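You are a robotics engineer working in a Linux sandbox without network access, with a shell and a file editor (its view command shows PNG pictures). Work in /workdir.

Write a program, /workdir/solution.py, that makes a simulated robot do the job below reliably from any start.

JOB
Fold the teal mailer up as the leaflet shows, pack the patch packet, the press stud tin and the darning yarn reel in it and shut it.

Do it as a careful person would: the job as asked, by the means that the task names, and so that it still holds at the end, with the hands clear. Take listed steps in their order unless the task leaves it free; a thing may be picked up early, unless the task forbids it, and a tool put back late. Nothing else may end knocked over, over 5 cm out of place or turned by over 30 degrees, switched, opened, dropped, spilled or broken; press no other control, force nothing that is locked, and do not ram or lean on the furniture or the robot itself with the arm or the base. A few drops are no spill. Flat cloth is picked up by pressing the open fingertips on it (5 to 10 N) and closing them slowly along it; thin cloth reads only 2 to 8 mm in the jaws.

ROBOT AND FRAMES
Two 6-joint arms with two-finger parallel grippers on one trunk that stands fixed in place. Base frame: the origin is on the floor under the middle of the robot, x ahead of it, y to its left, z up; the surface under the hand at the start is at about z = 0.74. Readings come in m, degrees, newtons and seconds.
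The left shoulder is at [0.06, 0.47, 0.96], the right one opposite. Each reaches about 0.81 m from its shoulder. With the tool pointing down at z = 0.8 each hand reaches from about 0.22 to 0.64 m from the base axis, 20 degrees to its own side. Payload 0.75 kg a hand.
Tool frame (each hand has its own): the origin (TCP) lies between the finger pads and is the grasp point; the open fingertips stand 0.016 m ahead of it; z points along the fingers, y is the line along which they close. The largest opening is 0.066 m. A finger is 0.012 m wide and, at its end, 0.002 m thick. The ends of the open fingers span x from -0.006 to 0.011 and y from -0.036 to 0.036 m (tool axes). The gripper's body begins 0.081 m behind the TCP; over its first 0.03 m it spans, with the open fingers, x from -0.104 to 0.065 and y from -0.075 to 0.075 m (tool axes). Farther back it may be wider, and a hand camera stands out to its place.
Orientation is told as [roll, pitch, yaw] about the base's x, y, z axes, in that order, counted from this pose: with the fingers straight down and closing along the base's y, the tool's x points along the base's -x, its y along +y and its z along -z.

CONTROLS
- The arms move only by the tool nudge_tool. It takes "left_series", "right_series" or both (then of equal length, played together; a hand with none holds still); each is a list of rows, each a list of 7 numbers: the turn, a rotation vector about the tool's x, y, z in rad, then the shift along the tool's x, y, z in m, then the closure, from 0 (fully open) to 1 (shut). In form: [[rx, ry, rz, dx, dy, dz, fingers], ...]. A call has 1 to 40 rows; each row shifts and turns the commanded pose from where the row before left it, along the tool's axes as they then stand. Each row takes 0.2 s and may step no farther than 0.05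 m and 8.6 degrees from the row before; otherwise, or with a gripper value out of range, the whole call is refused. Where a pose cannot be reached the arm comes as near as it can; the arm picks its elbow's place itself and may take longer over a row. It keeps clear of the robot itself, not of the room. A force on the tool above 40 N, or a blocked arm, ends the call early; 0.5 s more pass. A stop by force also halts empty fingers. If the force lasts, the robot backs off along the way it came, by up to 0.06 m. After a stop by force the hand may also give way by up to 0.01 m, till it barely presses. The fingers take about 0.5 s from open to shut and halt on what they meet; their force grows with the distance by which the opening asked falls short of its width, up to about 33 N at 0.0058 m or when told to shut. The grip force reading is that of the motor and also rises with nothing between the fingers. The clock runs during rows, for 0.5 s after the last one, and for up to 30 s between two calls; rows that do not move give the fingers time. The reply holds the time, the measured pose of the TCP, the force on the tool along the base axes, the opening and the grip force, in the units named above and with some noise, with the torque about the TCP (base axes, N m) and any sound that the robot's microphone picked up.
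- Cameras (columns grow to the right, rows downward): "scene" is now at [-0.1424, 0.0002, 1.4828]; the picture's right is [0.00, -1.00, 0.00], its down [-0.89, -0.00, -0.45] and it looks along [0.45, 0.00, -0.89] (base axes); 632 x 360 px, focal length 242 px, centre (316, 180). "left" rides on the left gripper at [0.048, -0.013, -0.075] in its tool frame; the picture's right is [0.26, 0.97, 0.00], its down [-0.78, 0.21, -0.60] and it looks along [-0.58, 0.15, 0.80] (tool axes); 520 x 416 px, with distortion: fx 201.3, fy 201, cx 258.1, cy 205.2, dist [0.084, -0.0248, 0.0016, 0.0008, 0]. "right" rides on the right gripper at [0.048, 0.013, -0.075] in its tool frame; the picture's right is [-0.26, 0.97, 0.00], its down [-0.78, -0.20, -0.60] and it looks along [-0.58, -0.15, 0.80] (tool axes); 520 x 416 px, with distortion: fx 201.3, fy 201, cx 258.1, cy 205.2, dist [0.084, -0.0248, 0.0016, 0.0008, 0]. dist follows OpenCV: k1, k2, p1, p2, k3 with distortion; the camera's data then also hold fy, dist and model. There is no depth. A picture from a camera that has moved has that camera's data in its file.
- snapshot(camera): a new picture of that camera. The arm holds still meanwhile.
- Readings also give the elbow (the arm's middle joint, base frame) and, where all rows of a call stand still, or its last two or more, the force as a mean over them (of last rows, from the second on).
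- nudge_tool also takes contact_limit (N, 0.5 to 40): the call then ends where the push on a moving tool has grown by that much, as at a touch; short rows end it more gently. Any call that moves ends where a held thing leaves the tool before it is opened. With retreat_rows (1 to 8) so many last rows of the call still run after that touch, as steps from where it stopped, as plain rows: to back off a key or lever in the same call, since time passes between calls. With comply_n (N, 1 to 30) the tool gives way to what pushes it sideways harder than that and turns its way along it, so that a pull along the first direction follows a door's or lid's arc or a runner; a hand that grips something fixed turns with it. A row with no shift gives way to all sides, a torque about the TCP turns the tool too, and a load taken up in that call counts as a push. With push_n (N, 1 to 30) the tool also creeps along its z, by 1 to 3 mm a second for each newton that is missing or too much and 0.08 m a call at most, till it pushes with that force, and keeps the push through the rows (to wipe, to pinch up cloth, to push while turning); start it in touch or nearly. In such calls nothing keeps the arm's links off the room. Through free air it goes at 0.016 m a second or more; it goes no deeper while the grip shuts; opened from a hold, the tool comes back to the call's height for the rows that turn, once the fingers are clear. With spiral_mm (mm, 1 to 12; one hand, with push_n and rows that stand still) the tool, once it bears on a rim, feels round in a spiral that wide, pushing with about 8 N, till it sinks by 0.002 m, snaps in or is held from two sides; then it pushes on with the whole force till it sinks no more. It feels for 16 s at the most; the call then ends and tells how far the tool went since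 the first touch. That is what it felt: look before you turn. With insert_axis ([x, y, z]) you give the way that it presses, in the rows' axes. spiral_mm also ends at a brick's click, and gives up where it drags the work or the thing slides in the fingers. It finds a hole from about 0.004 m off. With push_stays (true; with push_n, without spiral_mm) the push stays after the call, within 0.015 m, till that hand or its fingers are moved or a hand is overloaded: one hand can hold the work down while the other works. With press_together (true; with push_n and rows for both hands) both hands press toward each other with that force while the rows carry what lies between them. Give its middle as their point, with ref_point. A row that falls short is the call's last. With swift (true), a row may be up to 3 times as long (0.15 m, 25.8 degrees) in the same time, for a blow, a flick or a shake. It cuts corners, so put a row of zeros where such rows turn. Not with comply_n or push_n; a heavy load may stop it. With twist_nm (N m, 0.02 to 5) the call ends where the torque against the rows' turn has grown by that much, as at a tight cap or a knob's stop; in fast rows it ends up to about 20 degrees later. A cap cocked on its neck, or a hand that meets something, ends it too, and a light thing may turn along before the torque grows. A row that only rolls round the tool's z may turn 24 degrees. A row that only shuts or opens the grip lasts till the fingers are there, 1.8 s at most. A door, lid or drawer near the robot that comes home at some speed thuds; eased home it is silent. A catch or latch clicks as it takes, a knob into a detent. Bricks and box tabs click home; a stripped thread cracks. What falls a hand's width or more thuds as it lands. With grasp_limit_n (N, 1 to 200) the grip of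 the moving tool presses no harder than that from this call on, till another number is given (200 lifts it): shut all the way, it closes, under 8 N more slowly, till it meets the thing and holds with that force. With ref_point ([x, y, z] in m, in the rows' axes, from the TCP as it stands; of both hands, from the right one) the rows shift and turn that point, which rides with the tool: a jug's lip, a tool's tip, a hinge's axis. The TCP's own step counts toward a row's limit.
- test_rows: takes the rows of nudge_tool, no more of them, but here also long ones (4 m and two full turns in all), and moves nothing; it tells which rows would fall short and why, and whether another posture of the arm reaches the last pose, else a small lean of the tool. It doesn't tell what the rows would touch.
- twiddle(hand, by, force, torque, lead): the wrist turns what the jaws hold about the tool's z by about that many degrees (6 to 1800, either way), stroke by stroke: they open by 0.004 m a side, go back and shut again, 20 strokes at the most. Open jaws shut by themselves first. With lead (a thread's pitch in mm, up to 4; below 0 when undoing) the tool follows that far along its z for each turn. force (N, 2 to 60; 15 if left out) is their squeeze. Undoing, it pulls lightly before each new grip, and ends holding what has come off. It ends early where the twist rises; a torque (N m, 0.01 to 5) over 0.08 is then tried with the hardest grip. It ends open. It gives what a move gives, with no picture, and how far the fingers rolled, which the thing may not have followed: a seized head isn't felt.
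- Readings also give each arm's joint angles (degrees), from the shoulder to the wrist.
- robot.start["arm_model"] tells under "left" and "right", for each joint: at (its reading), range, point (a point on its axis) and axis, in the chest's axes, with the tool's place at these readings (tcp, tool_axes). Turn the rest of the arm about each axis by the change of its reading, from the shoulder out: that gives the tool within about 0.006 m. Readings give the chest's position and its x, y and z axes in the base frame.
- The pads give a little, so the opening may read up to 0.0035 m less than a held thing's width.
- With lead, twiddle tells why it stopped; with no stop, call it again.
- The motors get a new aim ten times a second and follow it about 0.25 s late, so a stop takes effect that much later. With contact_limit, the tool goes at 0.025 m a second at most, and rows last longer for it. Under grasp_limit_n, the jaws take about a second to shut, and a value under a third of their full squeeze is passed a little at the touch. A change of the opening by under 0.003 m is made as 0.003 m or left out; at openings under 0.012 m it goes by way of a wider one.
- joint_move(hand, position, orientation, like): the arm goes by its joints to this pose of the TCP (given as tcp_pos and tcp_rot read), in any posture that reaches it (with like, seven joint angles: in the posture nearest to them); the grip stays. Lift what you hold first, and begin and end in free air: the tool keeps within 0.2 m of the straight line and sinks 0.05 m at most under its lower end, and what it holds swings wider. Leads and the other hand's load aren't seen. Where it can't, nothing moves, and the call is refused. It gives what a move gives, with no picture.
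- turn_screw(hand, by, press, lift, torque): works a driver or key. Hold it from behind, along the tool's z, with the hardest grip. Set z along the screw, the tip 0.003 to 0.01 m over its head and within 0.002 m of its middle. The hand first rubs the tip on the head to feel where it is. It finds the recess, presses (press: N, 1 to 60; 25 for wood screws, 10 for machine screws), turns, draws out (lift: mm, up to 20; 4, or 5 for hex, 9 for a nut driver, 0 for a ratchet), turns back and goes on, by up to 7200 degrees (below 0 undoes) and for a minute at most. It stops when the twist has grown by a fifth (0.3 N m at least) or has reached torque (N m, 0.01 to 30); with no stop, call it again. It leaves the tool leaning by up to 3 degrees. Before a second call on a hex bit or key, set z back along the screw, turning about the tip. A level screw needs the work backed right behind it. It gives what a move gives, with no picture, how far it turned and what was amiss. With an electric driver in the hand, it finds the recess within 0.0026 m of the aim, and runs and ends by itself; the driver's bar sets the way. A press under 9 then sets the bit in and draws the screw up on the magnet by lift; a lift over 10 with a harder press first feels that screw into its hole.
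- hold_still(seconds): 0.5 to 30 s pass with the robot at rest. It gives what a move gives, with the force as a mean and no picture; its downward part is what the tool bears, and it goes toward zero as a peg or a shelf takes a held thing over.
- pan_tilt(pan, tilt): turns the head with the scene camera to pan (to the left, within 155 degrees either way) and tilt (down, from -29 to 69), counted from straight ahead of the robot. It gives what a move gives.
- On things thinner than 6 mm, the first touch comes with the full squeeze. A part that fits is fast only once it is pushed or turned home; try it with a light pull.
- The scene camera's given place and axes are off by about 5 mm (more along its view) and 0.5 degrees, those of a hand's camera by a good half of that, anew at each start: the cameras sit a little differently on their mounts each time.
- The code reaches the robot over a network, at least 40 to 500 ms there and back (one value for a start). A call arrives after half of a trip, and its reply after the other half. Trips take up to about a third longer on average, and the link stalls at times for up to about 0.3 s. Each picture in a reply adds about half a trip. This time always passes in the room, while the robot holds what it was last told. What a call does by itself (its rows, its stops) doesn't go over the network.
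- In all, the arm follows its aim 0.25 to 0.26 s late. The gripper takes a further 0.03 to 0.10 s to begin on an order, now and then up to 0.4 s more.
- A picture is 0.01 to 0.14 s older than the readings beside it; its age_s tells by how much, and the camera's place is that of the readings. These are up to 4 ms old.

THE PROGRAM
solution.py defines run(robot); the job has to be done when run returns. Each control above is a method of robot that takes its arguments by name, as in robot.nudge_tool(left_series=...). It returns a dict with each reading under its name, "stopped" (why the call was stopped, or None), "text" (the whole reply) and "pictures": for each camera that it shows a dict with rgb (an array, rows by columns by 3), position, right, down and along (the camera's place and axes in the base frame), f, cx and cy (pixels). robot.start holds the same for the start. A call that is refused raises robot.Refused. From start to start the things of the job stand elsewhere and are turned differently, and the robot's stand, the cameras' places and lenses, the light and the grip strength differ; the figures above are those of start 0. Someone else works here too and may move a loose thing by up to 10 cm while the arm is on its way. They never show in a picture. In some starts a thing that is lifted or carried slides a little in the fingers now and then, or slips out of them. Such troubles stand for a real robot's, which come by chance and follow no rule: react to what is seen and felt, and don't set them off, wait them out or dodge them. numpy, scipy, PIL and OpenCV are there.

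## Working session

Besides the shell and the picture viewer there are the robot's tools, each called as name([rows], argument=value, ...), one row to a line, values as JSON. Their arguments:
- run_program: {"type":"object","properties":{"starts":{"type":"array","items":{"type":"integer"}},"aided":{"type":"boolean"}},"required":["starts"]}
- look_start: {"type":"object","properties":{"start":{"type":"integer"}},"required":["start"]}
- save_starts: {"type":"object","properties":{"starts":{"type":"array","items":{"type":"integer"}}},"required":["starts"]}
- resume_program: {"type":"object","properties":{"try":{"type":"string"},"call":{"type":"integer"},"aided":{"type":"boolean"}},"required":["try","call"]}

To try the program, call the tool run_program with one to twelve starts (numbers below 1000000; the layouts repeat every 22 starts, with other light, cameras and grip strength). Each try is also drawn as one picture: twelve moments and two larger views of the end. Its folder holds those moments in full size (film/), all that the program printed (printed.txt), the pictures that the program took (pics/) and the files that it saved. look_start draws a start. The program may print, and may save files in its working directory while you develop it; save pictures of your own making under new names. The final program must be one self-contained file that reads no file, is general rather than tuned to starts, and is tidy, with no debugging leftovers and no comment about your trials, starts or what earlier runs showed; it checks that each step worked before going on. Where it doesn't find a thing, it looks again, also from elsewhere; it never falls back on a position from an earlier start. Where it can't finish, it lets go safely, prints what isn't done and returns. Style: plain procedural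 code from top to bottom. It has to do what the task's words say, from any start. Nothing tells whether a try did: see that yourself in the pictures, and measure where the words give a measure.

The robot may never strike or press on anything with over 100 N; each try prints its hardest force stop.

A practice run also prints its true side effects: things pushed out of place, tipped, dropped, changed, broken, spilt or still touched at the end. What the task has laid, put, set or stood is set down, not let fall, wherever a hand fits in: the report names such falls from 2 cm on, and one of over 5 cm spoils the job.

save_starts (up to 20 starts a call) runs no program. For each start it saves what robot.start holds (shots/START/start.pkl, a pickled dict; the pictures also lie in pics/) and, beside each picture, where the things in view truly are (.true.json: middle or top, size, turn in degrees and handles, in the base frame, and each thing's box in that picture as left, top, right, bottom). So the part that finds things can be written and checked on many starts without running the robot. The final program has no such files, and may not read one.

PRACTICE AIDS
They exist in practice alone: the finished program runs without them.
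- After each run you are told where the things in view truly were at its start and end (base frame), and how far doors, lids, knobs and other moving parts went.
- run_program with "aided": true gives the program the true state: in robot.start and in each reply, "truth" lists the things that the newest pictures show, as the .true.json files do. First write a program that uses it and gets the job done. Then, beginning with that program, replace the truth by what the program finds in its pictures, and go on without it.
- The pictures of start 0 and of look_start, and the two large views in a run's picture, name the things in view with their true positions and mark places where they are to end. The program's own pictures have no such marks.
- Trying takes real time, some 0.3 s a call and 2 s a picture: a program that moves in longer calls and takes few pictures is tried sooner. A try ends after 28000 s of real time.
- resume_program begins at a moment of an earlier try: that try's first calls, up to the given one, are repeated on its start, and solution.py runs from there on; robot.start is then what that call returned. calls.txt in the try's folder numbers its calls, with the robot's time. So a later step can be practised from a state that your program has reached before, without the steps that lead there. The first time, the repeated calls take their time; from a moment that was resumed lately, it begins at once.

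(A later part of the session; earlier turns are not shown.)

```bash
cd /workdir && cat d2/h_steps.py
```

```text
# ---------------------------------------------------------------- gripping the mailer

HOME, TRAY_HOME, BRINK = 378, 372, TABLE_EDGE + 72


def lid_grip(s):
    return "lid", vec(64 * s, 154, MID), tool((s * cos(20), sin(20), 0), (0, -1, 0))


def wall_grip(s, lean=37, x=25):
    return "front", vec(x * s, -76, MID), tool((s * sin(lean), -cos(lean), 0), (s, 0, 0))


def pinch(grips, distance, opening, via=None):
    """Each hand comes to its grip along its fingers, looks from close by and takes the card."""
    move({s: [*(via or {}).get(s, ()), backed(on(*grip), distance, gap=opening, wrist=1)] for s, grip in grips.items()})
    for _ in range(3):
        expected = {s: on(*grip)["p"] for s, grip in grips.items()}
        look(*grips)
        if all(np.linalg.norm(on(*grip)["p"] - expected[s]) < 12 for s, grip in grips.items()):
            break
        move({s: [backed(on(*grip), distance)] for s, grip in grips.items()})
    move({s: [backed(on(*grip), 0.6 * distance), on(*grip)] for s, grip in grips.items()})
    settle(*grips, within=3, tries=1)
    move({s: [dict(gap=0, rows=4), dict(rows=2)] for s in grips})
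    require(all(1 < gap(s) < 5 for s in grips), "the fingers missed the card")
    S["hold"].update(grips)
    S["widths"].update(dict.fromkeys(grips, 2))
    look(*grips)


def let_go(hands, distance, opening, lift=0):
    for s in hands:
        del S["hold"][s], S["widths"][s]
    free = {s: dict(S["aim"][s], p=S["aim"][s]["p"] + lift * UP, gap=opening, push=NO_PUSH) for s in hands}
    move({s: [dict(gap=opening, rows=3, push=NO_PUSH), free[s], backed(free[s], distance)] for s in hands})


def bent(angles, doubt=4):
    S["box"] = dict(S["box"], **angles)
    S["doubt"].update(dict.fromkeys(angles, doubt))


# ---------------------------------------------------------------- front and back walls

# For pulling and for pushing the blank: where a fingertip lands, where it seats, its wrist's and its camera's side,
# and the lift in N that keeps it from wedging on the table when it slides away from its shoulder.
EAR_NOTCH = dict(landing=(155, 71), seat=(145.5, 61), wrist=(0.2, -0.2, 1), camera=(1, 1, 0), lift=4)
WING_NOTCH = dict(landing=(116, 119), seat=(104.5, 116), wrist=(-0.12, 0.12, 1), camera=(-1, -1, 0), lift=1)


def slide_to(y):
    """Two fingertips in the blank's notches push it until it lies square in the middle, at this distance."""
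    def at(s, spot, z, box, **more):
        notch, mirror = notches[s], vec(s, 1, 1)
        return on("base", mirror * (*notch[spot], z), tool(mirror * notch["wrist"], mirror * notch["camera"]), box=box, **more)

    def sliding(s, box):
        goal, here = at(s, "seat", 0, box), S["aim"][s]["p"]
        away = unit(goal["p"] - here + 0.01) @ unit((here - shoulder(s)) * (1, 1, 0))
        return dict(goal, push=(notches[s]["lift"] * max(away, 0) - 2) * UP)

    place = lambda: vec(*S["box"]["p"][:2], yaw_of(S["box"]))
    missing = lambda: vec(0, y, 0) - place()
    for _ in range(6):
        look()
        if (abs(missing()) < (12, 3.5, 2.2)).all():
            return
        onward = {s: (vec(145 * s, y, 0) - on("base", (145 * s, 0, 0))["p"]) @ S["box"]["R"][:, 1] for s in HAND}
        notches = {s: WING_NOTCH if onward[s] > 0 else EAR_NOTCH for s in HAND}
        dev_note("onward", onward)
        move({s: [at(s, "landing", 45, S["box"], gap=0, wrist=1)] for s in HAND})
        expected = missing()
        look(LEFT, RIGHT)
        if abs(missing() - expected).max() > 6:
            continue
        ahead = place()
        box = flat_box(*ahead)
        move({s: [at(s, "landing", 8, box)] for s in HAND})
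        settle(LEFT, RIGHT, within=3, tries=1)
        move({s: [at(s, "landing", 0, box, rows=2), {}, at(s, "seat", 0, box, rows=3, push=-2 * UP)] for s in HAND})
        for gain in (0.95, 0.8, 0.8, 0.8, 0.8):
            way = [flat_box(*(ahead + u * gain * missing())) for u in np.linspace(0.2, 1, 5)]
            ahead = ahead + gain * missing()
            move({s: [*(sliding(s, box) for box in way), {}] for s in HAND}, step=8)
            lag = np.mean([S["aim"][s]["p"] - tip_pose(s)[0] for s in HAND], 0)
            S["box"] = flat_box(*(ahead - lag * (1, 1, 0)))
            look(LEFT, RIGHT)
            dev_note("tips", *[(S["box"]["R"].T @ (tip_pose(s)[0] - S["box"]["p"])).round(1) for s in HAND], *[(tip_pose(s)[0] - S["aim"][s]["p"]).round() for s in HAND])
            if (abs(missing()) < (8, 2, 1.3)).all() or abs(ahead - place()).max() > 30:
                break
        clear = {s: tip_pose(s)[0] + 4 * unit(at(s, "landing", 0, S["box"])["p"] - at(s, "seat", 0, S["box"])["p"]) for s in HAND}
        move({s: [dict(p=clear[s], rows=2), dict(p=clear[s] + 6 * UP, rows=2, push=NO_PUSH),
                  dict(p=clear[s] + (60 * s, 0, 110))] for s in HAND})
    require(False, "the mailer does not come to lie square")


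def take_by_lid():
    """The right hand presses the front wall down over the table's edge, so the lid rises for the left hand."""
    slide_to(BRINK)
    flat = S["box"]
    R = tool((0.3, 0.42, 1), (0, 1, 0))
    press = lambda z, **more: on("base", (35, -102, z), R, box=flat, **more)
    raised = lambda a: tipped(flat, (0, TABLE_EDGE - flat["p"][1], 0), (a, 0, 0))
    ready = backed(on(*lid_grip(LEFT), box=raised(28)), 90, gap=66, wrist=1)
    move({RIGHT: [on("base", (110, 20, 100)), on("base", (60, -40, 100), R, wrist=1), press(25)],
          LEFT: [on("base", (-150, 60, 150)), ready]})
    settle(RIGHT)
    move({RIGHT: [press(4, rows=3), press(-10, rows=5)]})
    S["box"] = raised(28)
    look(LEFT, others=[raised(a) for a in range(0, 46, 3)])
    require(S["box"]["p"][2] > 22, "the lid did not rise")
    pinch({LEFT: lid_grip(LEFT)}, 70, 66)
    move({RIGHT: [press(10, rows=3), on("base", (45, -95, 50), box=flat), on("base", (130, -60, 190), box=flat), parked(RIGHT)]})


def pitched(y, z, a, x=0, **angles):
    return shaped(p=vec(x, y, z), R=rx(-a), **angles)


def take_by_front():
    """The left hand lifts the blank by its lid and holds the front wall out for the right hand."""
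    follow(tipped(pitched(HOME, 0, 0), (0, -110, 0), (22, 0, 0), (-10, -70, 34)), pitched(325, 145, 0, -30), pitched(345, 200, 25, -30))
    dev_fault("lift")
    bent({name: S["box"][name] for name in ("front", "back", "lid")}, 3)
    grip = wall_grip(RIGHT, 21, 64)
    pinch({RIGHT: grip}, 70, 66, via={RIGHT: [dict(on(*grip), p=vec(170, 250, 320), wrist=1)]})


def fold_back_wall():
    """The hands on the lid and on the front wall fold the back wall far over, so that it stays upright."""
    follow(pitched(360, 160, 32, -20, front=6, back=50, lid=0), pitched(HOME, 110, 46, front=12, back=120))
    dev_fault("fold")
    settle(LEFT, RIGHT, within=3, tries=1)
    follow(pitched(HOME, 110, 46, front=12, back=158, lid=-11))
    for _ in range(5):
        settle(LEFT, RIGHT, tries=1)
        wait(2.5)
    dev_peek()
    S["trim"] = {s: np.zeros(6) for s in HAND}
    follow(pitched(HOME, 80, 25, front=40, back=95, lid=0), pitched(HOME, 25, 5, front=80, back=90), pitched(HOME, 6, 0, front=89, back=90))
    settle(LEFT, RIGHT, within=3, tries=2)
    bent({side(s, "back ear"): -8 for s in HAND}, 5)
    look(LEFT, RIGHT)
    follow(shaped(p=vec(0, HOME, 1), R=EYE, front=92, back=89, lid=0))
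    let_go([LEFT], 80, 60)
    look(LEFT)
    require(S["box"]["back"] > 78, "the back wall does not stay up")


def raise_walls():
    if not S["hold"]:
        make_room()
        take_by_lid()
    if LEFT not in S["hold"]:
        pinch({LEFT: lid_grip(LEFT)}, 70, 66)
    if RIGHT not in S["hold"]:
        take_by_front()
    mark("both")
    fold_back_wall()


def hold_front(s, y=HOME):
    """Hand s takes over the front wall, stands it upright and sets the mailer down square in the middle."""
    if s not in S["hold"]:
        grip = wall_grip(s)
        pinch({s: grip}, 60, 30, via={s: [backed(on(*grip), 110, wrist=1)]})
    if -s in S["hold"]:
        let_go([-s], 60, 30, lift=14)
        move({-s: [on("base", (-200 * s, -60, 170))]})
    level = shaped(p=vec(0, y, 1), R=EYE, front=91)
    follow(dict(level, p=vec(0, y, 5)), level)
    settle(s, within=2.5, tries=1)
    look()


# ---------------------------------------------------------------- ears and side walls

def finger(point, R, opening, other, **more):
    """A goal that puts one fingertip at a point of the mailer, with the second finger toward the side given."""
    half = R[:, 1] * np.sign(R[:, 1] @ other) * opening / 2
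    return on("base", vec(*point) + half, R, gap=opening, **more)


def fold_ear(s, wall):
    """Pushes an ear round its crease with one finger and squeezes it toward its wall."""
    f = 1 if wall == "back" else -1
    name = side(s, wall + " ear")
    R = tool((s * sin(61), -0.06 * f, cos(61)), (0, -0.04, -1))
    at = lambda x, y, opening, **more: finger((s * x, f * y, 33), R, opening, (0, f, 0), **more)
    hold_front(-s)
    dev_fault(name)
    ready = at(122, 85, 42)
    move({s: [dict(ready, p=ready["p"] + vec(70 * s, 0, 45), wrist=1), ready]})
    move({s: [at(124, 56, 44), at(120, 38, 46), at(108, 26, 48), dict(rows=4), at(92, 20, 48), at(84, 20, 45), at(74, 22, 39),
              at(62, 30, 29), at(58, 42, 14)]}, step=12)
    wait(2.5)
    bent({name: 160}, 2)
    look()
    squeezed = gap(s) < 19 and np.linalg.norm(tip_pose(s)[0] - at(58, 42, 14)["p"]) < 14
    dev_note("ear", round(gap(s), 1), tip_pose(s)[0] - at(58, 42, 14)["p"])
    loose = at(66, 25, 35)["p"]
    move({s: [at(66, 25, 35), dict(p=loose + vec(22 * s, 0, 36)), dict(p=loose + vec(60 * s, 0, 45)),
              dict(p=loose + vec(110 * s, -55 * f, 55))]})
    bent({name: 95}, 6)
    look(s, others=[shaped(**{name: a}) for a in range(-20, 51, 10)])
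    require(squeezed and 78 < S["box"][name] < 112, "the %s does not stay folded" % name)


def leaning(s, a, back=None):
    """Tool axes for the work on a side wall: leaning outward by a, and back from the lid when nearly upright."""
    return ry(s * a) @ rx(back or np.interp(a, (0, 10, 30), (30, 15, 0))) @ tool((0, 0, 1), (0, -1, 0))


def backstop(x, y, z, **more):
    return on("base", (x, y, z), tool((0.72, 0.45, 0.53), (0.2, -0.3, -1)), gap=0, **more)


def stand_back_wall():
    """Nudges the back wall upright, so that its ears leave room under the side walls' tops."""
    move({RIGHT: [backstop(210, 80, 110, wrist=1), backstop(110, 85, 45), backstop(75, 72, 42),
                  backstop(75, 53, 42, rows=4), dict(rows=3)]})
    dev_peek()
    move({RIGHT: [backstop(75, 72, 42, rows=6), backstop(110, 85, 45), backstop(210, 80, 110)]})
    look()


def roll_wall(s):
    """Gets a finger under a side panel, curls it over the ears and squeezes it down inside."""
    def at(x, z, a, opening, back=None, **more):
        return finger((s * x, np.interp(z, (30, 80), (2, -12)), z), leaning(s, a, back), opening, (s, 0, 0), **more)

    curled = lambda *angles: dict(zip((side(s, part) for part in ("outer", "top", "inner")), angles))
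    hold_front(-s)
    if s == RIGHT:
        stand_back_wall()
    level = S["box"]
    lying, kinked = level[side(s, "outer")] < 30, level[side(s, "top")] > 35
    if lying:
        ready, under = at(250, 50, 55, 0, wrist=1), [at(185, 42, 55, 0), at(130, 26, 55, 0)] if kinked else [at(185, 38, 55, 0)]
        rolled = dict(tipped(level, (-93.3 * s, 0, 0), (0, -14 * s, 0)), **{side(-s, "outer"): max(level[side(-s, "outer")], 14)})
        move({s: [dict(ready, p=ready["p"] + 60 * UP)]})
        follow(rolled)
        move({s: [ready, *under]})
        follow(level)
    if lying and kinked:
        move({s: [at(118, 36, 45, 0), at(101, 42, 30, 0), dict(rows=15), at(170, 50, 50, 0, rows=6)]})
        dev_peek()
    if lying and not kinked:
        way = [at(165, 62, 48, 0), at(135, 80, 30, 0), at(102, 84, 10, 20), at(78, 73, 0, 36), at(68, 62, 0, 40), at(63, 45, 0, 42)]
    else:
        way = [at(160, 120, 45, 60, wrist=1), at(105, 78, 45, 60), at(74, 76, 32, 48), at(58, 68, 25, 42, 5), at(56, 58, 15, 41, 18),
               at(56, 50, 10, 40, 30), at(58, 36, 0, 38)]
    S["heard"] = ""
    move({s: [*way, at(62, 18, 0, 40)]}, step=12)
    dev_peek()
    move({s: [at(68, 22, 0, 32, rows=2), at(76, 27, 0, 21, rows=3), at(82, 32, 0, 13, rows=3), at(86.5, 35, 0, 7, rows=3), dict(rows=2)]})
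    squeezed = gap(s)
    move({s: [at(86.5, 30, 0, 7, rows=4, push=-12 * UP), dict(rows=2)]})
    dev_note("gap", round(squeezed, 1), round(gap(s), 1))
    dev_peek()
    bent(curled(90, 80, 100), 2)
    move({s: [at(84, 24, 0, 12, rows=3, push=NO_PUSH), at(76, 24, 0, 28, rows=2), at(76, 80, 0, 28), at(110, 110, 20, 0)]})
    look(s, others=[shaped(**curled(a, *rest)) for a in range(0, 71, 10) for rest in ((0.7 * a, 1.2 * a), (88, 0))])
    require(5 < squeezed < 13 and S["box"][side(s, "outer")] > 80, "the %s wall does not stay rolled" % HAND[s])


def lock_wall(s):
    """Rolls a side wall and presses on its inner ridge until both its tabs have clicked into their slots."""
    press = lambda z, **more: on("base", (68 * s, 0, z), leaning(s, 52), gap=0, **more)
    roll_wall(s)
    for force in (16, 20, 24):
        move({s: [press(75), press(57, rows=2), press(57, push=-force * UP, rows=4), dict(rows=2)]})
        dev_peek()
        move({s: [press(60, push=NO_PUSH, rows=2), on("base", (110 * s, 0, 110))]})
        if S["heard"].count("click") >= 2:
            break
    dev_note("click", S["heard"].count("click"))
    require("click" in S["heard"], "the %s wall does not lock" % HAND[s])
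    bent({side(s, "outer"): 90, side(s, "top"): 86, side(s, "inner"): 93, side(s, "front ear"): 90, side(s, "back ear"): 90}, 0.5)
    bent({"front": 89, "back": 89}, 1.5)
    look(s)


def centre_tray():
    """Leaves the tray square in the middle with both hands free, moving it by its front wall if need be."""
    if not S["hold"]:
        look()
    x, y, _ = S["box"]["p"]
    if S["hold"] or abs(x) > 20 or abs(y - TRAY_HOME) > 14 or abs(yaw_of(S["box"])) > 6:
        s = next(iter(S["hold"]), RIGHT if x + 2 * yaw_of(S["box"]) > 0 else LEFT)
        move({-s: [*outward(-s, 20), parked(-s)]})
        hold_front(s, TRAY_HOME)
        let_go([s], 60, 30, lift=14)
        move({s: [on("base", (220 * s, -40, 150)), parked(s)]})
        look()


# ---------------------------------------------------------------- the things

PACKER = {PACKET: LEFT, TIN: RIGHT, REEL: RIGHT}
BERTH = {PACKET: (-41, 6), TIN: (38, 19), REEL: (5, -19)}
HAND_SHAPE = np.array([(0, y, z) for y, z in ((36, 0), (-36, 0), (42, -25), (-42, -25), (70, -110), (-70, -110), (0, -200))]
                      + [(-100, 0, -120), (-50, 0, -120), (55, 0, -100)], float)


def grip_of(name):
    """The tool's axes and the fingertips' height for a thing in the tray; the hand leans away from the nearer wall."""
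    return rx(19 + 0.42 * BERTH[name][1]) @ tool((0, 0, 1), (0, 1, 0)), SIZE[name][2] / 2 - 2


def radius_of(name):
    return np.hypot(*SIZE[name][:2]) if name == PACKET else SIZE[name][0]


def obstacles_for(name):
    """Points on the mailer's raised parts and on the other things."""
    points = [p0 + RIM[RIM_PANEL == k] @ R0.T for k, (p0, R0) in enumerate(frames(S["box"]).values())]
    for other, thing in S["things"].items():
        if other != name:
            points.append([thing["p"] + rz(a) @ vec(radius_of(other), 0, SIZE[other][2]) for a in range(0, 360, 30)])
    points = np.vstack(points)
    return points[points[:, 2] > 10]


def ease(s, p, R, obstacles):
    """How far a pose is from the arm's limits and from obstacles."""
    q = postures(s, p, R)[0]
    reach = 605 - np.linalg.norm(p - WRIST * R[:, 2] - shoulder(s))
    hand = p + HAND_SHAPE @ R.T
    room = np.linalg.norm(hand[:, None] - obstacles, axis=2).min(initial=100)
    off_robot = min(np.maximum(hand[:, 1] - 205, hand[:, 2] - 135).min(), np.linalg.norm((hand - shoulder(s))[:, :2], axis=1).min() - 150)
    return min(*(JOINT_HIGH - q), *(q - JOINT_LOW), q[4] - 12, reach / 3, room / 2 - 4, off_robot / 2)


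def in_tray(p):
    return S["box"]["left top"] > 45 and (abs((p - S["box"]["p"]) @ S["box"]["R"]) < (85, 53, 60)).all()


def grasp_of(name, thing):
    """The easiest grasp of a thing: across its width, and the nearest to how the hand is turned."""
    s, obstacles = PACKER[name], obstacles_for(name)
    R, z = grip_of(name)
    yaws = thing["yaw"] + vec(-90, 90) if name == PACKET or thing["lying"] else np.arange(-165, 181, 15)
    if in_tray(thing["p"]):
        R = rx(19 + 0.42 * (thing["p"] - S["box"]["p"])[1]) @ tool((0, 0, 1), (0, 1, 0))
        return dict(p=thing["p"] + (z + CARD) * UP, R=rz(min(yaws, key=abs)) @ R, gap=2 * SIZE[name][1] + 14)
    merit = lambda R: min(20, *(ease(s, thing["p"] + (z + up) * UP, R, obstacles) for up in (0, 100)))
    R = max((rz(a) @ R for a in yaws), key=lambda R: merit(R) - np.linalg.norm(turn_of(R @ S["aim"][s]["R"].T)) / 100)
    return dict(p=thing["p"] + z * UP, R=R, gap=66)


def pick_up(name):
    s, width = PACKER[name], 2 * SIZE[name][1]
    above = lambda grasp, up, **more: dict(grasp, p=grasp["p"] + up * UP, **more)
    for _ in range(5):
        thing = find(name)
        grasp = grasp_of(name, thing)
        if in_tray(thing["p"]):
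            move({s: [parked(s), dict(grasp, p=vec(250 * s, 330, 130), wrist=1), dict(p=grasp["p"] + (0, -20, 100))]})
        else:
            aslant = grasp["p"] + 55 * unit(grasp["R"][:, 0] * (1, 1, 0)) + 35 * UP
            move({s: [dict(grasp, p=vec(300 * s, thing["p"][1], 150), wrist=1), above(grasp, 90), dict(p=aslant), {}]})
            thing = thing if dev_dry() else find_in(snap(s), name, thing["p"], (35, 35))
        if thing:
            grasp = grasp_of(name, thing)
            move({s: [above(grasp, 35, wrist=1), dict(grasp, rows=3)]})
            settle(s, within=2, tries=1)
            play({s: [dict(S["aim"][s], gap=0)] * 8}, grasp_limit_n=7.5)
            dev_note(name, "gap", round(gap(s), 1))
            dev_peek()
            if dev_dry() or -8 < gap(s) - width < 3:
                S["widths"][s] = width
                return
            open_hand(s, grasp["gap"])
        move({s: [*outward(s, 100), parked(s)]})
    require(False, "the %s could not be picked up" % name)


def outward(s, lift):
    """Goals that lift a hand and take it to its side, where it is free to turn."""
    x, y, z = S["aim"][s]["p"]
    return [dict(p=vec(x, y, z + lift)), dict(p=vec(s * max(s * x, 300), y, z + lift))]


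def open_hand(s, opening):
    """Opens the fingers, and only then lifts the limit on their force."""
    opened = dict(S["aim"][s], gap=min(opening, 66))
    play({s: [opened] * 4})
    play({s: [opened]}, grasp_limit_n=200)


def set_down(s, way_in, way_out):
    move({s: [*way_in[:-1], dict(way_in[-1], rows=4), dict(rows=2)]})
    dev_peek()
    open_hand(s, S["widths"].pop(s) + 6)
    move({s: [*way_out, parked(s)]})


def in_the_way(p, radius):
    """Whether a thing there would be met by the blank on its way to the table's edge, or by the later work."""
    if abs(p[0]) < (265 if p[1] < HOME + 90 + radius else 150) + radius:
        return True
    for u in np.linspace(0, 1, 6):
        rim = RIM @ rz(u * yaw_of(S["box"])).T + u * S["box"]["p"] + (1 - u) * vec(0, BRINK, 0)
        if np.linalg.norm((rim - p)[:, :2], axis=1).min() < radius + 22:
            return True
    return False


def set_aside(name):
    """Takes a thing, just clear of the table, to the nearest free spot that it can get to in a straight line."""
    s = PACKER[name]
    pick_up(name)
    here, R = S["aim"][s]["p"], S["aim"][s]["R"]
    obstacles = obstacles_for(name)
    spots = [vec(x * s, y, here[2]) for x in range(200, 420, 10) for y in range(280, 600, 10)]
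    spots.sort(key=lambda p: np.linalg.norm(p - here))
    merit = lambda p: min(ease(s, here + u * (p - here), R, obstacles) + 8 * (1 - u) for u in (0.25, 0.5, 0.75, 1))
    apart = lambda p: np.linalg.norm((obstacles - p)[:, :2], axis=1).min(initial=100) > radius_of(name) + 25
    free = [p for p in spots if apart(p) and not in_the_way(p, radius_of(name) + 10)]
    require(free, "there is no room to set the %s aside" % name)
    spot = max(free[:60], key=lambda p: min(merit(p), 10) - np.linalg.norm(p - here) / 20)
    set_down(s, [dict(p=here + 10 * UP), dict(p=spot + 10 * UP), dict(p=spot)], [dict(p=spot + 70 * UP)])
    S["things"][name]["p"] = spot * (1, 1, 0)


def make_room():
    for name in PACKER:
        find(name)
    for name in PACKER:
        if in_the_way(S["things"][name]["p"], radius_of(name)):
            set_aside(name)


def lies_in_tray(view, name):
    """Whether something other than teal card shows where a thing's top should be."""
    x, y = BERTH[name]
    spots = [on("base", (x + dx, y + dy, CARD + SIZE[name][2]))["p"] for dx in range(-12, 13, 4) for dy in range(-12, 13, 4)]
    share = (tealness(colours(view, project(view, np.array([spots])))) < 0.08).mean()
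    dev_note("in tray", name, round(share, 2))
    return share > 0.3


def pack(name):
    s, (x, y) = PACKER[name], BERTH[name]
    R, z = grip_of(name)
    put = lambda up, dy=0: on("base", (x, y + dy, CARD + z + up), R)
    if s not in S["widths"]:
        centre_tray()
        p = find(name)["p"]
        if in_tray(p) and (name == REEL or np.linalg.norm(p - put(-z)["p"]) < 10):
            del S["things"][name]
            return
        pick_up(name)
    way = [dict(p=S["aim"][s]["p"] + 25 * UP)]
    if not in_tray(S["aim"][s]["p"]):
        move({s: [*outward(s, 55), on("base", (290 * s, 0, z + 55), R, wrist=1), on("base", (190 * s, -20, z + 75), R)]})
        dev_fault("carry " + name)
        look(s)
        way = [on("base", (170 * s, -20, z + 85), R), put(80, -20)]
        dev_over("over " + name, s, way)
    set_down(s, [*way, put(25, -3), put(0)], [put(30, -3), put(85, -20), on("base", (290 * s, -20, 140))])
    del S["things"][name]
    if dev_dry(): return
    require(lies_in_tray(look()[0], name), "the %s is not in the tray" % name)


# ---------------------------------------------------------------- the lid

def crease_wings():
    """Both hands pinch the lid's wings and bend them inward, first together, then each far over."""
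    grips = {s: (side(s, "wing"), vec(107 * s, 176, MID), tool((s * cos(65), sin(65), 0), (s, 0, 0))) for s in HAND}
    centre_tray()
    pinch(grips, 60, 40)
    wings = lambda left, right: shaped(**{"left wing": left, "right wing": right})
    for shape in (wings(55, 55), wings(106, 55), wings(55, 106)):
        follow(shape, push={s: (-2 * s, 0, 0) for s in HAND})
        wait(2.5)
        dev_peek()
        dev_fault("wings")
    follow(dict(wings(62, 62), p=vec(0, TRAY_HOME - 5, 0), R=EYE), dict(wings(60, 60), p=vec(0, TRAY_HOME - 5, 0), R=EYE))
    let_go(HAND, 50, 16)
    bent({side(s, "wing"): 58 for s in HAND}, 8)
    look(LEFT, RIGHT)


def squeeze_wings():
    """With one finger behind the lid, the other folds each wing nearly flat, so that it stays square."""
    def at(s, angle, opening, d=32, **more):
        point = vec(s * (82.5 + d * cos(angle)), 175, MID + d * sin(angle) - opening / 2)
        return on("lid", point, tool((s * cos(8), sin(8), 0), (0, -1, 0)), gap=opening, **more)

    centre_tray()
    move({s: [backed(at(s, 50, 54), 45, wrist=1), at(s, 50, 54), at(s, 70, 54, rows=2), at(s, 90, 52, rows=2), at(s, 110, 46, rows=2),
              at(s, 130, 35, rows=2), at(s, 145, 23, rows=2), at(s, 162, 12, rows=2)] for s in HAND})
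    wait(3.5)
    dev_peek()
    move({s: [at(s, 135, 34, rows=2), at(s, 108, 66, 60, rows=4), dict(rows=2), backed(at(s, 108, 66, 60), 85)] for s in HAND})
    bent({side(s, "wing"): 95 for s in HAND}, 6)
    look(LEFT, RIGHT, others=[shaped(**{side(s, "wing"): a}) for s in HAND for a in (20, 40, 60)])
    require(all(82 < S["box"][side(s, "wing")] < 110 for s in HAND), "the wings do not stay folded")


def back_tray():
    """Sets the right fingertips against the back wall, so that the tray cannot slide away."""
    if np.linalg.norm(S["aim"][RIGHT]["p"] - backstop(30, 58, 50)["p"]) > 30:
        centre_tray()
        move({RIGHT: [backstop(170, 85, 110, wrist=1), backstop(30, 70, 50)]})
    move({RIGHT: [backstop(30, 56.5 - max(S["box"]["p"][1] - TRAY_HOME - 3, 0), 50, rows=4), {}]})
    note_backstop()


def note_backstop():
    p, onward = S["box"]["p"], S["box"]["R"][:, 1]
    S["box"] = shaped(p=p + onward * ((tip_pose(RIGHT)[0] - p) @ onward - 56.3))


def crease_tuck():
    """The right hand backs the tray while the left pinches the tuck flap and bends it."""
    back_tray()
    grip = "tuck", vec(30, 250, MID), tool((-cos(68), sin(68), 0), (-1, 0, 0))
    pinch({LEFT: grip}, 40, 40, via={LEFT: [on("base", (-170, 40, 220)), backed(on(*grip), 50, gap=40, wrist=1)]})
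    follow(shaped(lid=6, tuck=30), shaped(lid=4, tuck=70), shaped(lid=1, tuck=99), push={LEFT: (0, 0, -2)})
    wait(3)
    dev_peek()
    follow(shaped(lid=2, tuck=57))
    let_go([LEFT], 45, 24)
    bent({"tuck": 55, "lid": 1}, 5)
    look(LEFT, RIGHT, others=[shaped(tuck=a) for a in (0, 15, 30)])
    require(S["box"]["tuck"] > 42, "the tuck flap does not stay bent")


def on_tuck(lid, angle, opening, d=27, **more):
    """A goal with one fingertip on the tuck flap, bent to this angle, and the other behind the lid."""
    R = rx(-14) @ rz(np.interp(lid, (8, 42), (27, -4))) @ tool((0, 1, 0), (-1, 0, 0))
    first = vec(20, 216.4 + d * cos(angle), MID + d * sin(angle))
    return on("lid", first - R[:, 1] * np.sign(R[2, 1]) * opening / 2, R, box=shaped(lid=lid), gap=opening, **more)


def tuck_in():
    """Holds the tuck flap bent inward and swings the lid down until the flap is behind the front wall."""
    back_tray()
    lid, start = S["box"]["lid"], min(S["box"]["tuck"], 68) - 12
    move({LEFT: [backed(on_tuck(lid, start, 50), 30, wrist=1), on_tuck(lid, start, 50), on_tuck(max(lid, 4), 75, 50, rows=2),
                 on_tuck(max(lid, 15), 98, 42, rows=3), on_tuck(max(lid, 20), 110, 32, rows=3),
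                 *(on_tuck(max(lid, a), 112, 31, rows=2) for a in (30, 40))]})
    dev_note("tuck err", (tip_pose(LEFT)[0] - S["aim"][LEFT]["p"]).round(1), lid, start)
    dev_peek()
    for lids in ((50,), (57,), (61, 65), (70,)):
        note_backstop()
        move({LEFT: [*(on_tuck(a, 120, 27, rows=2) for a in lids), {}]})
        if lids[0] < 60:
            settle(LEFT, within=2, tries=1)
        dev_note("tuck err", (tip_pose(LEFT)[0] - S["aim"][LEFT]["p"]).round(1), (tip_pose(RIGHT)[0] - S["aim"][RIGHT]["p"]).round(1))
        dev_peek()
        require(tip_pose(LEFT)[0][2] < S["aim"][LEFT]["p"][2] + 6, "the tuck flap is caught on the front wall")


def press_lid():
    """The inner finger leaves the tuck flap over the front wall, and the outer one presses the lid home."""
    R = rx(22) @ tool((0, 0, 1), (-1, 0, 0))

    def at(lid, height=0, **more):
        outer = on("lid", (20, 202, -height), box=shaped(lid=lid))["p"]
        return dict(more, R=R, gap=50, p=outer + 25 * R[:, 1] * np.sign(-R[1, 1]))

    move({LEFT: [at(70, rows=6), dict(rows=2)]})
    dev_peek()
    move({LEFT: [at(80, rows=3), at(92, rows=4, push=-5 * UP)]})
    wait(4)
    dev_peek()
    move({LEFT: [at(90, 60, push=NO_PUSH), parked(LEFT)], RIGHT: [on("base", (50, 75, 48)), on("base", (200, 80, 110))]})
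    bent({"lid": 90, "tuck": 90, "left wing": 90, "right wing": 90})
    wait(3)
    look(LEFT, RIGHT, others=[shaped(lid=a, tuck=68) for a in range(0, 85, 6)])
    move({RIGHT: [parked(RIGHT)]})
    require(S["box"]["lid"] > 84, "the lid does not stay shut")


def shut_lid():
    tuck_in()
    press_lid()
```

```bash
cd /workdir && cat d2/a_base.py d2/b_move.py
```

```text
"""Folds the teal mailer, packs the three things in it and shuts it.

The hands first survey the flat blank, which calibrates the arms and cameras. From then on a model of the
mailer's panels is fitted to pictures between the moves, and every move is planned on that model.
"""
import re

import cv2
import numpy as np
from scipy.optimize import least_squares
from scipy.spatial.transform import Rotation

# All lengths are in mm and all angles in degrees, in the table frame: X to the robot's right,
# Y ahead, Z up from the table top. A hand or a side is -1 (left) or +1 (right).
LEFT, RIGHT, SCENE = -1, 1, 0
HAND = {LEFT: "left", RIGHT: "right"}
TO_TABLE = np.array([[0.0, -1, 0], [1, 0, 0], [0, 0, 1]])
TABLE_Z = 740.0
TABLE_EDGE = 223.0
EYE = np.eye(3)
UP = EYE[2]
DOWNWARD = np.diag([-1.0, 1, -1])
NO_PUSH = np.zeros(3)

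# What is known so far: the last reply, the arms' aims and errors, the mailer's shape, the grips and the things.
S = {}


# ---------------------------------------------------------------- small geometry

def vec(*v):
    return np.array(v, float)


def unit(v):
    return np.asarray(v, float) / np.linalg.norm(v)


def cos(a):
    return np.cos(np.radians(a))


def sin(a):
    return np.sin(np.radians(a))


def wrap(a, period=360):
    return (a + period / 2) % period - period / 2


def turn(v):
    return cv2.Rodrigues(np.radians(np.asarray(v, float)))[0]


def turn_of(R):
    return np.degrees(Rotation.from_matrix(R).as_rotvec())


def rx(a):
    return turn((a, 0, 0))


def ry(a):
    return turn((0, a, 0))


def rz(a):
    return turn((0, 0, a))


def tool(wrist, camera):
    """Tool axes from the direction tip -> wrist and the side that the camera is on."""
    z = -unit(wrist)
    x = unit(vec(*camera) - z * (z @ camera))
    return np.column_stack([x, np.cross(z, x), z])


def to_table(p):
    return TO_TABLE @ (1000 * np.asarray(p, float)) - TABLE_Z * UP


# ---------------------------------------------------------------- the arms

TIP = 16.0
WRIST = 216.0
UPPER_ARM = vec(59.5, 0, 300)
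FOREARM = 300.0
JOINT_LOW = vec(-172, -101, 5, -170, -101, -170)
JOINT_HIGH = vec(172, 67, 175, 170, 122, 170)
JOINT_STIFFNESS = vec(100, 265, 227, 25, 70, 10)
JOINT_FRICTION = vec(0.17, 0.38, 0.36, 0.19, 0.23, 0.22)
FRICTION_PER_NM = vec(0, 0.106, 0.058, 0.05, 0.05, 0)
SAG_PER_NM = vec(0, 0.161, 0.106, 0.37, 0.147, 0)


def shoulder(s):
    return vec(470 * s, 60, 220)


def chain(s, q):
    """Fingertip pose, and the point and axis of each joint."""
    R1 = rz(90 + s * q[0]) @ ry(q[1])
    R2 = R1 @ ry(q[2])
    R3 = R2 @ rz(s * q[3])
    R = R3 @ ry(q[4]) @ rz(s * q[5])
    base = shoulder(s)
    elbow = base + R1 @ UPPER_ARM
    wrist = elbow + FOREARM * R2[:, 2]
    points = np.array([base, base, elbow, wrist, wrist, wrist])
    axes = np.array([s * UP, R1[:, 1], R1[:, 1], s * R2[:, 2], R3[:, 1], s * R[:, 2]])
    return wrist + WRIST * R[:, 2], R, points, axes


def fk(s, q):
    return chain(s, q)[:2]


def postures(s, p, R):
    """Both wrist postures that put the fingertips at a pose."""
    w = p - WRIST * R[:, 2] - shoulder(s)
    upper = np.linalg.norm(UPPER_ARM)
    kink = np.degrees(np.arctan2(UPPER_ARM[0], UPPER_ARM[2]))
    e = np.arccos(np.clip((w @ w - upper ** 2 - FOREARM ** 2) / (2 * upper * FOREARM), -1, 1))
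    lean = np.arctan2(np.hypot(w[0], w[1]), w[2]) - np.arctan2(FOREARM * np.sin(e), upper + FOREARM * np.cos(e))
    heading = np.degrees(np.arctan2(-w[0], w[1]))
    q1, q2 = np.degrees(lean) - kink, np.degrees(e) + kink
    M = (rz(90 + heading) @ ry(q1 + q2)).T @ R
    a, b, c = np.degrees([np.arctan2(M[1, 2], M[0, 2]), np.arccos(np.clip(M[2, 2], -1, 1)), np.arctan2(M[2, 1], -M[2, 0])])
    return [vec(s * heading, q1, q2, s * a, b, s * c), vec(s * heading, q1, q2, wrap(s * a + 180), -b, wrap(s * c + 180))]


def ik(s, p, R, near):
    """The joints for a pose that follow on from those given."""
    return min((near + wrap(q - near) for q in postures(s, p, R)), key=lambda q: abs(q - near).sum())


def lead(s, q, rising, push):
    """How far the joints' command has to lie beyond q to make up for their friction, the arm's weight and a push."""
    p, R, points, axes = chain(s, q)
    torques = lambda at, force, joints: np.cross(axes, at - points) @ force * (np.arange(6) < joints) / 1000
    weight = (torques(0.25 * points[0] + 0.75 * points[2], -7.7 * UP, 2) + torques((points[2] + points[3]) / 2, -7.3 * UP, 3)
              + torques(points[3] + 100 * R[:, 2], -9.4 * UP, 6))
    friction = JOINT_FRICTION + FRICTION_PER_NM * abs(weight)
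    return (2 * rising - 1) * friction - SAG_PER_NM * weight + np.degrees(torques(p, push, 6) / JOINT_STIFFNESS)


# ---------------------------------------------------------------- the mailer

CARD = 2.8
MID = CARD / 2


def make_panels():
    """Name -> parent, a point on the crease, its axis and the outline, all on the flat blank."""
    panels = {
        "base": (None, None, None, [(-93.3, -54), (93.3, -54), (93.3, 54), (-93.3, 54)]),
        "front": ("base", (0, -54), (-1, 0), [(-90, -111.5), (-11.3, -111.5), (-7.8, -103.5), (0, -100.2), (7.8, -103.5),
                                              (11.3, -111.5), (90, -111.5), (90, -54), (-90, -54)]),
        "back": ("base", (0, 54), (1, 0), [(-90, 54), (90, 54), (90, 111.8), (-90, 111.8)]),
        "lid": ("back", (0, 111.8), (1, 0), [(-82.5, 111.8), (82.5, 111.8), (82.5, 216.4), (-82.5, 216.4)]),
        "tuck": ("lid", (0, 216.4), (1, 0), [(-76.9, 216.4), (76.9, 216.4), (76.9, 250), (72.2, 259.7), (65.7, 264.9), (57, 267.5),
                                             (-57, 267.5), (-65.7, 264.9), (-72.2, 259.7), (-76.9, 250)]),
    }
    paired = [
        ("front ear", "front", [(90, -109.4), (113, -108.4), (139.3, -94), (139.3, -57.3), (90, -57.3)]),
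        ("back ear", "back", [(90, 57.3), (139.3, 57.3), (139.3, 94), (113, 108.4), (90, 109.4)]),
        ("wing", "lid", [(82.5, 113.5), (100, 121), (109, 128.5), (118.7, 140), (130.3, 159), (130.3, 193), (82.5, 208.4)]),
        ("outer", "base", [(93.3, -55.1), (151.4, -55.1), (151.4, 55.1), (93.3, 55.1)]),
        ("top", "outer", [(151.4, -51.2), (158.1, -51.2), (158.1, 51.2), (151.4, 51.2)]),
        ("inner", "top", [(158.1, -51.1), (213.7, -47.9), (213.7, 47.9), (158.1, 51.1)]),
    ]
    for name, parent, outline in paired:
        for s in (LEFT, RIGHT):
            mirrored = [(s * x, y) for x, y in outline][::s]
            panels[side(s, name)] = (parent if parent in panels else side(s, parent), (s * outline[0][0], 0), (0, -s), mirrored)
    return panels


def side(s, name):
    return HAND[s] + " " + name


PANELS = make_panels()
CREASES = list(PANELS)[1:]


def frames(box):
    """For each panel, the motion that takes it from the flat blank to where it is."""
    out = {"base": (box["p"], box["R"])}
    for name in CREASES:
        parent, point, axis, _ = PANELS[name]
        point, R = vec(*point, MID), turn(box[name] * vec(*axis, 0))
        p0, R0 = out[parent]
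        out[name] = (p0 + R0 @ (point - R @ point), R0 @ R)
    return out


def flat_box(x, y, yaw=0):
    return dict({name: 0.0 for name in CREASES}, p=vec(x, y, 0), R=rz(yaw))


def tipped(box, point, rotation, shift=(0, 0, 0)):
    """The box turned about one of its points by a rotation vector in its own axes, then shifted."""
    R = box["R"] @ turn(rotation)
    return dict(box, R=R, p=box["p"] + (box["R"] - R) @ vec(*point) + shift)


# ---------------------------------------------------------------- moving

def require(good, trouble):
    if not good:
        raise RuntimeError(trouble)


def joints_read(s):
    return np.delete(np.array(S["reply"][HAND[s] + "_joint angles"], float), 2)


def pose_read(s):
    roll, pitch, yaw = S["reply"][HAND[s] + "_tcp_rot"]
    R = TO_TABLE @ rz(yaw) @ ry(pitch) @ rx(roll) @ DOWNWARD
    return to_table(S["reply"][HAND[s] + "_tcp_pos"]) + TIP * R[:, 2], R


def motor_joints(s):
    return ik(s, *pose_read(s), joints_read(s))


def gap(s):
    return 1000 * S["reply"][HAND[s] + "_finger_gap"]


def true_pose(s, q):
    """Where the fingertips truly are at these readings. An arm errs in its joints' zeros and its shoulder's pose."""
    zeros, shift, tilt = np.split(S["arm"][s], (6, 9))
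    p, R = fk(s, q + zeros)
    return shoulder(s) + shift + turn(tilt) @ (p - shoulder(s)), turn(tilt) @ R


def joints_for(s, p, R, near):
    zeros, shift, tilt = np.split(S["arm"][s], (6, 9))
    return ik(s, shoulder(s) + (p - shoulder(s) - shift) @ turn(tilt), turn(tilt).T @ R, near + zeros) - zeros


def tip_pose(s):
    return true_pose(s, motor_joints(s))


def take_over(s):
    """Goes on from where the hand is; a joint move to that place makes the robot's commanded pose known."""
    q, (p, R) = motor_joints(s), tip_pose(s)
    S["aim"][s] = dict(S["aim"].get(s, dict(gap=min(gap(s), 66.0))), p=p, R=R, push=NO_PUSH)
    S["joints"][s], S["heading"][s], S["trim"][s] = q, np.full(6, 0.5), np.zeros(6)
    p, R = S["command"][s] = fk(s, q + lead(s, q, 0.5, NO_PUSH))
    position = (p - TIP * R[:, 2] + TABLE_Z * UP) @ TO_TABLE / 1000
    orientation = Rotation.from_matrix(TO_TABLE.T @ R @ DOWNWARD).as_euler("xyz", degrees=True)
    try:
        S["reply"] = S["robot"].joint_move(hand=HAND[s], position=position.tolist(), orientation=orientation.tolist(),
                                           like=S["reply"][HAND[s] + "_joint angles"])
        dev_after()
    except S["robot"].Refused as e:
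        dev_note("REFUSED", e)
        S["command"][s] = pose_read(s)


def begin(robot):
    S.update(robot=robot, reply=robot.start, command={}, joints={}, aim={}, heading={}, trim={}, hold={}, heard="", things={},
             arm={s: np.zeros(12) for s in HAND}, mount={s: np.zeros(6) for s in (*HAND, SCENE)},
             doubt=dict.fromkeys(CREASES, 0.5), widths={})


def row_to(s, aim):
    """The row that takes the true fingertips to an aim, allowing for the joints' errors, friction and give."""
    q = joints_for(s, aim["p"], aim["R"], S["joints"][s])
    S["trim"][s] = S["trim"][s] * np.exp(-abs(q - S["joints"][s]).max() / 15)
    S["heading"][s] = rising = np.clip(S["heading"][s] + (q - S["joints"][s]) / 0.15, 0, 1)
    S["joints"][s], S["aim"][s] = q, aim
    p, R = fk(s, q + lead(s, q, rising, aim["push"]) + S["trim"][s])
    p0, R0 = S["command"][s]
    tcp = p0 - TIP * R0[:, 2]
    shift, spin = R0.T @ (p - TIP * R[:, 2] - tcp), turn_of(R0.T @ R)
    shift *= min(1, 49.5 / (np.linalg.norm(shift) + 1e-9))
    spin *= min(1, 8.5 / (np.linalg.norm(spin) + 1e-9))
    R = R0 @ turn(spin)
    S["command"][s] = (tcp + R0 @ shift + TIP * R[:, 2], R)
    return [float(v) for v in (*np.radians(spin), *(shift / 1000), np.clip(1 - aim["gap"] / 66, 0, 1))]


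def play(tracks, **options):
    """Runs a list of aims for each hand, one aim a row."""
    count, done = max(len(track) for track in tracks.values()), 0
    while done < count:
        rows = range(done, min(done + 40, count))
        series = {HAND[s] + "_series": [row_to(s, track[min(i, len(track) - 1)]) for i in rows] for s, track in tracks.items()}
        S["reply"] = reply = S["robot"].nudge_tool(**series, **options)
        S["heard"] += reply["text"]
        dev_after()
        if reply["stopped"] or "out of reach" in reply["text"]:
            short = max(np.linalg.norm(tip_pose(s)[0] - S["aim"][s]["p"]) for s in tracks)
            for s in tracks:
                take_over(s)
            require("left the tool" in reply["text"] if reply["stopped"] else short < 15, "a move was cut short")
        check_grips()
        done += int(re.search(r"stopped in row (\d+)", reply["text"])[1]) if reply["stopped"] else len(rows)


def check_grips():
    for s, width in S["widths"].items():
        require(gap(s) > 0.4 * width, "the %s hand lost its grip" % HAND[s])


def wait(seconds):
    S["reply"] = S["robot"].hold_still(seconds=seconds)
    check_grips()


def settle(*hands, within=1.5, tries=3):
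    """Trims the command until the fingertips are at their aim."""
    for _ in range(tries):
        off = [s for s in hands if np.linalg.norm(tip_pose(s)[0] - S["aim"][s]["p"]) > within]
        if not off:
            return
        for s in off:
            q = motor_joints(s)
            missing = S["joints"][s] - q
            onward = (missing > 0) == (S["heading"][s] > 0.5)
            S["trim"][s] = S["trim"][s] + np.where(onward, missing, 0)
            S["joints"][s] = np.where(onward, S["joints"][s], q)
        play({s: [S["aim"][s]] * 2 for s in off})


def between(s, a, b, q, count):
    """Aims from a to b: a straight line for the tips; where b names a wrist posture, the turn goes by the joints."""
    spin = turn_of(a["R"].T @ b["R"])
    q = ik(s, a["p"], a["R"], q)
    goal = ik(s, b["p"], b["R"], q)
    wide = "wrist" in b
    if wide:
        goal = postures(s, b["p"], b["R"])[b["wrist"] < 0]
    steps = np.arange(1, count + 1) / count
    turns = [fk(s, q + (goal - q) * u)[1] if wide else a["R"] @ turn(spin * u) for u in steps]
    return [dict({k: a[k] + (b[k] - a[k]) * u for k in ("p", "gap", "push")}, R=R) for u, R in zip(steps, turns)], goal


def move(ways, step=25, **options):
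    """Takes each hand through its list of goals; the hands reach goals of the same number together."""
    tracks = {s: [] for s in ways}
    last = {s: (S["aim"][s], S["joints"][s]) for s in ways}
    for i in range(max(len(way) for way in ways.values())):
        goals = {s: dict(last[s][0], **(way[i] if i < len(way) else {})) for s, way in ways.items()}
        count = 1
        for s, goal in goals.items():
            aim, q = last[s]
            probe = [aim] + between(s, aim, goal, q, 6)[0]
            swing = 6 * max(np.linalg.norm(turn_of(a["R"].T @ b["R"])) for a, b in zip(probe, probe[1:]))
            travel = max(np.linalg.norm(goal["p"] - aim["p"]), 2 * abs(goal["gap"] - aim["gap"]))
            count = max(count, goal.pop("rows", 1), int(np.ceil(max(travel / step, swing / 7.5))))
        for s, goal in goals.items():
            aims, q = between(s, last[s][0], goal, last[s][1], count)
            tracks[s] += aims
            last[s] = (aims[-1], q)
    dev_check(tracks, None)
    play(tracks, **options)


def on(panel, point, R=None, box=None, **more):
    """A goal given on the flat blank, riding with a panel."""
    p0, R0 = frames(box or S["box"])[panel]
    return dict(more, p=p0 + R0 @ vec(*point), **({} if R is None else {"R": R0 @ R}))


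def backed(goal, distance, **more):
    return dict(goal, p=goal["p"] - distance * goal["R"][:, 2], **more)


def follow(*boxes, step=18, swing=6, push=None):
    """Takes the mailer through the given shapes and places; the hands that hold it ride with their panels."""
    tracks, shapes = {s: [] for s in S["hold"]}, []
    for b in boxes:
        a = S["box"]
        spin = turn_of(a["R"].T @ b["R"])
        blend = lambda u: dict({k: a[k] + (b[k] - a[k]) * u for k in ["p"] + CREASES}, R=a["R"] @ turn(spin * u))
        count = 1
        for hold in S["hold"].values():
            probe = [on(*hold, box=blend(u)) for u in np.linspace(0, 1, 5)]
            for g, h in zip(probe, probe[1:]):
                count = max(count, 4 * np.linalg.norm(h["p"] - g["p"]) / step, 4 * np.linalg.norm(turn_of(g["R"].T @ h["R"])) / swing)
        count = int(np.ceil(count))
        for i in range(1, count + 1):
            shapes.append(blend(i / count))
            for s, hold in S["hold"].items():
                tracks[s].append(dict(S["aim"][s], **on(*hold, box=shapes[-1]), push=vec(*(push or {}).get(s, (0, 0, 0)))))
        S["box"] = b
    dev_check(tracks, shapes)
    try:
        play(tracks)
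    except RuntimeError:
        misfit = lambda box: sum(np.linalg.norm(on(*hold, box=box)["p"] - tip_pose(s)[0]) for s, hold in S["hold"].items())
        S["box"] = min(shapes, key=misfit)
        raise


def shaped(**angles):
    return dict(S["box"], **angles)
```

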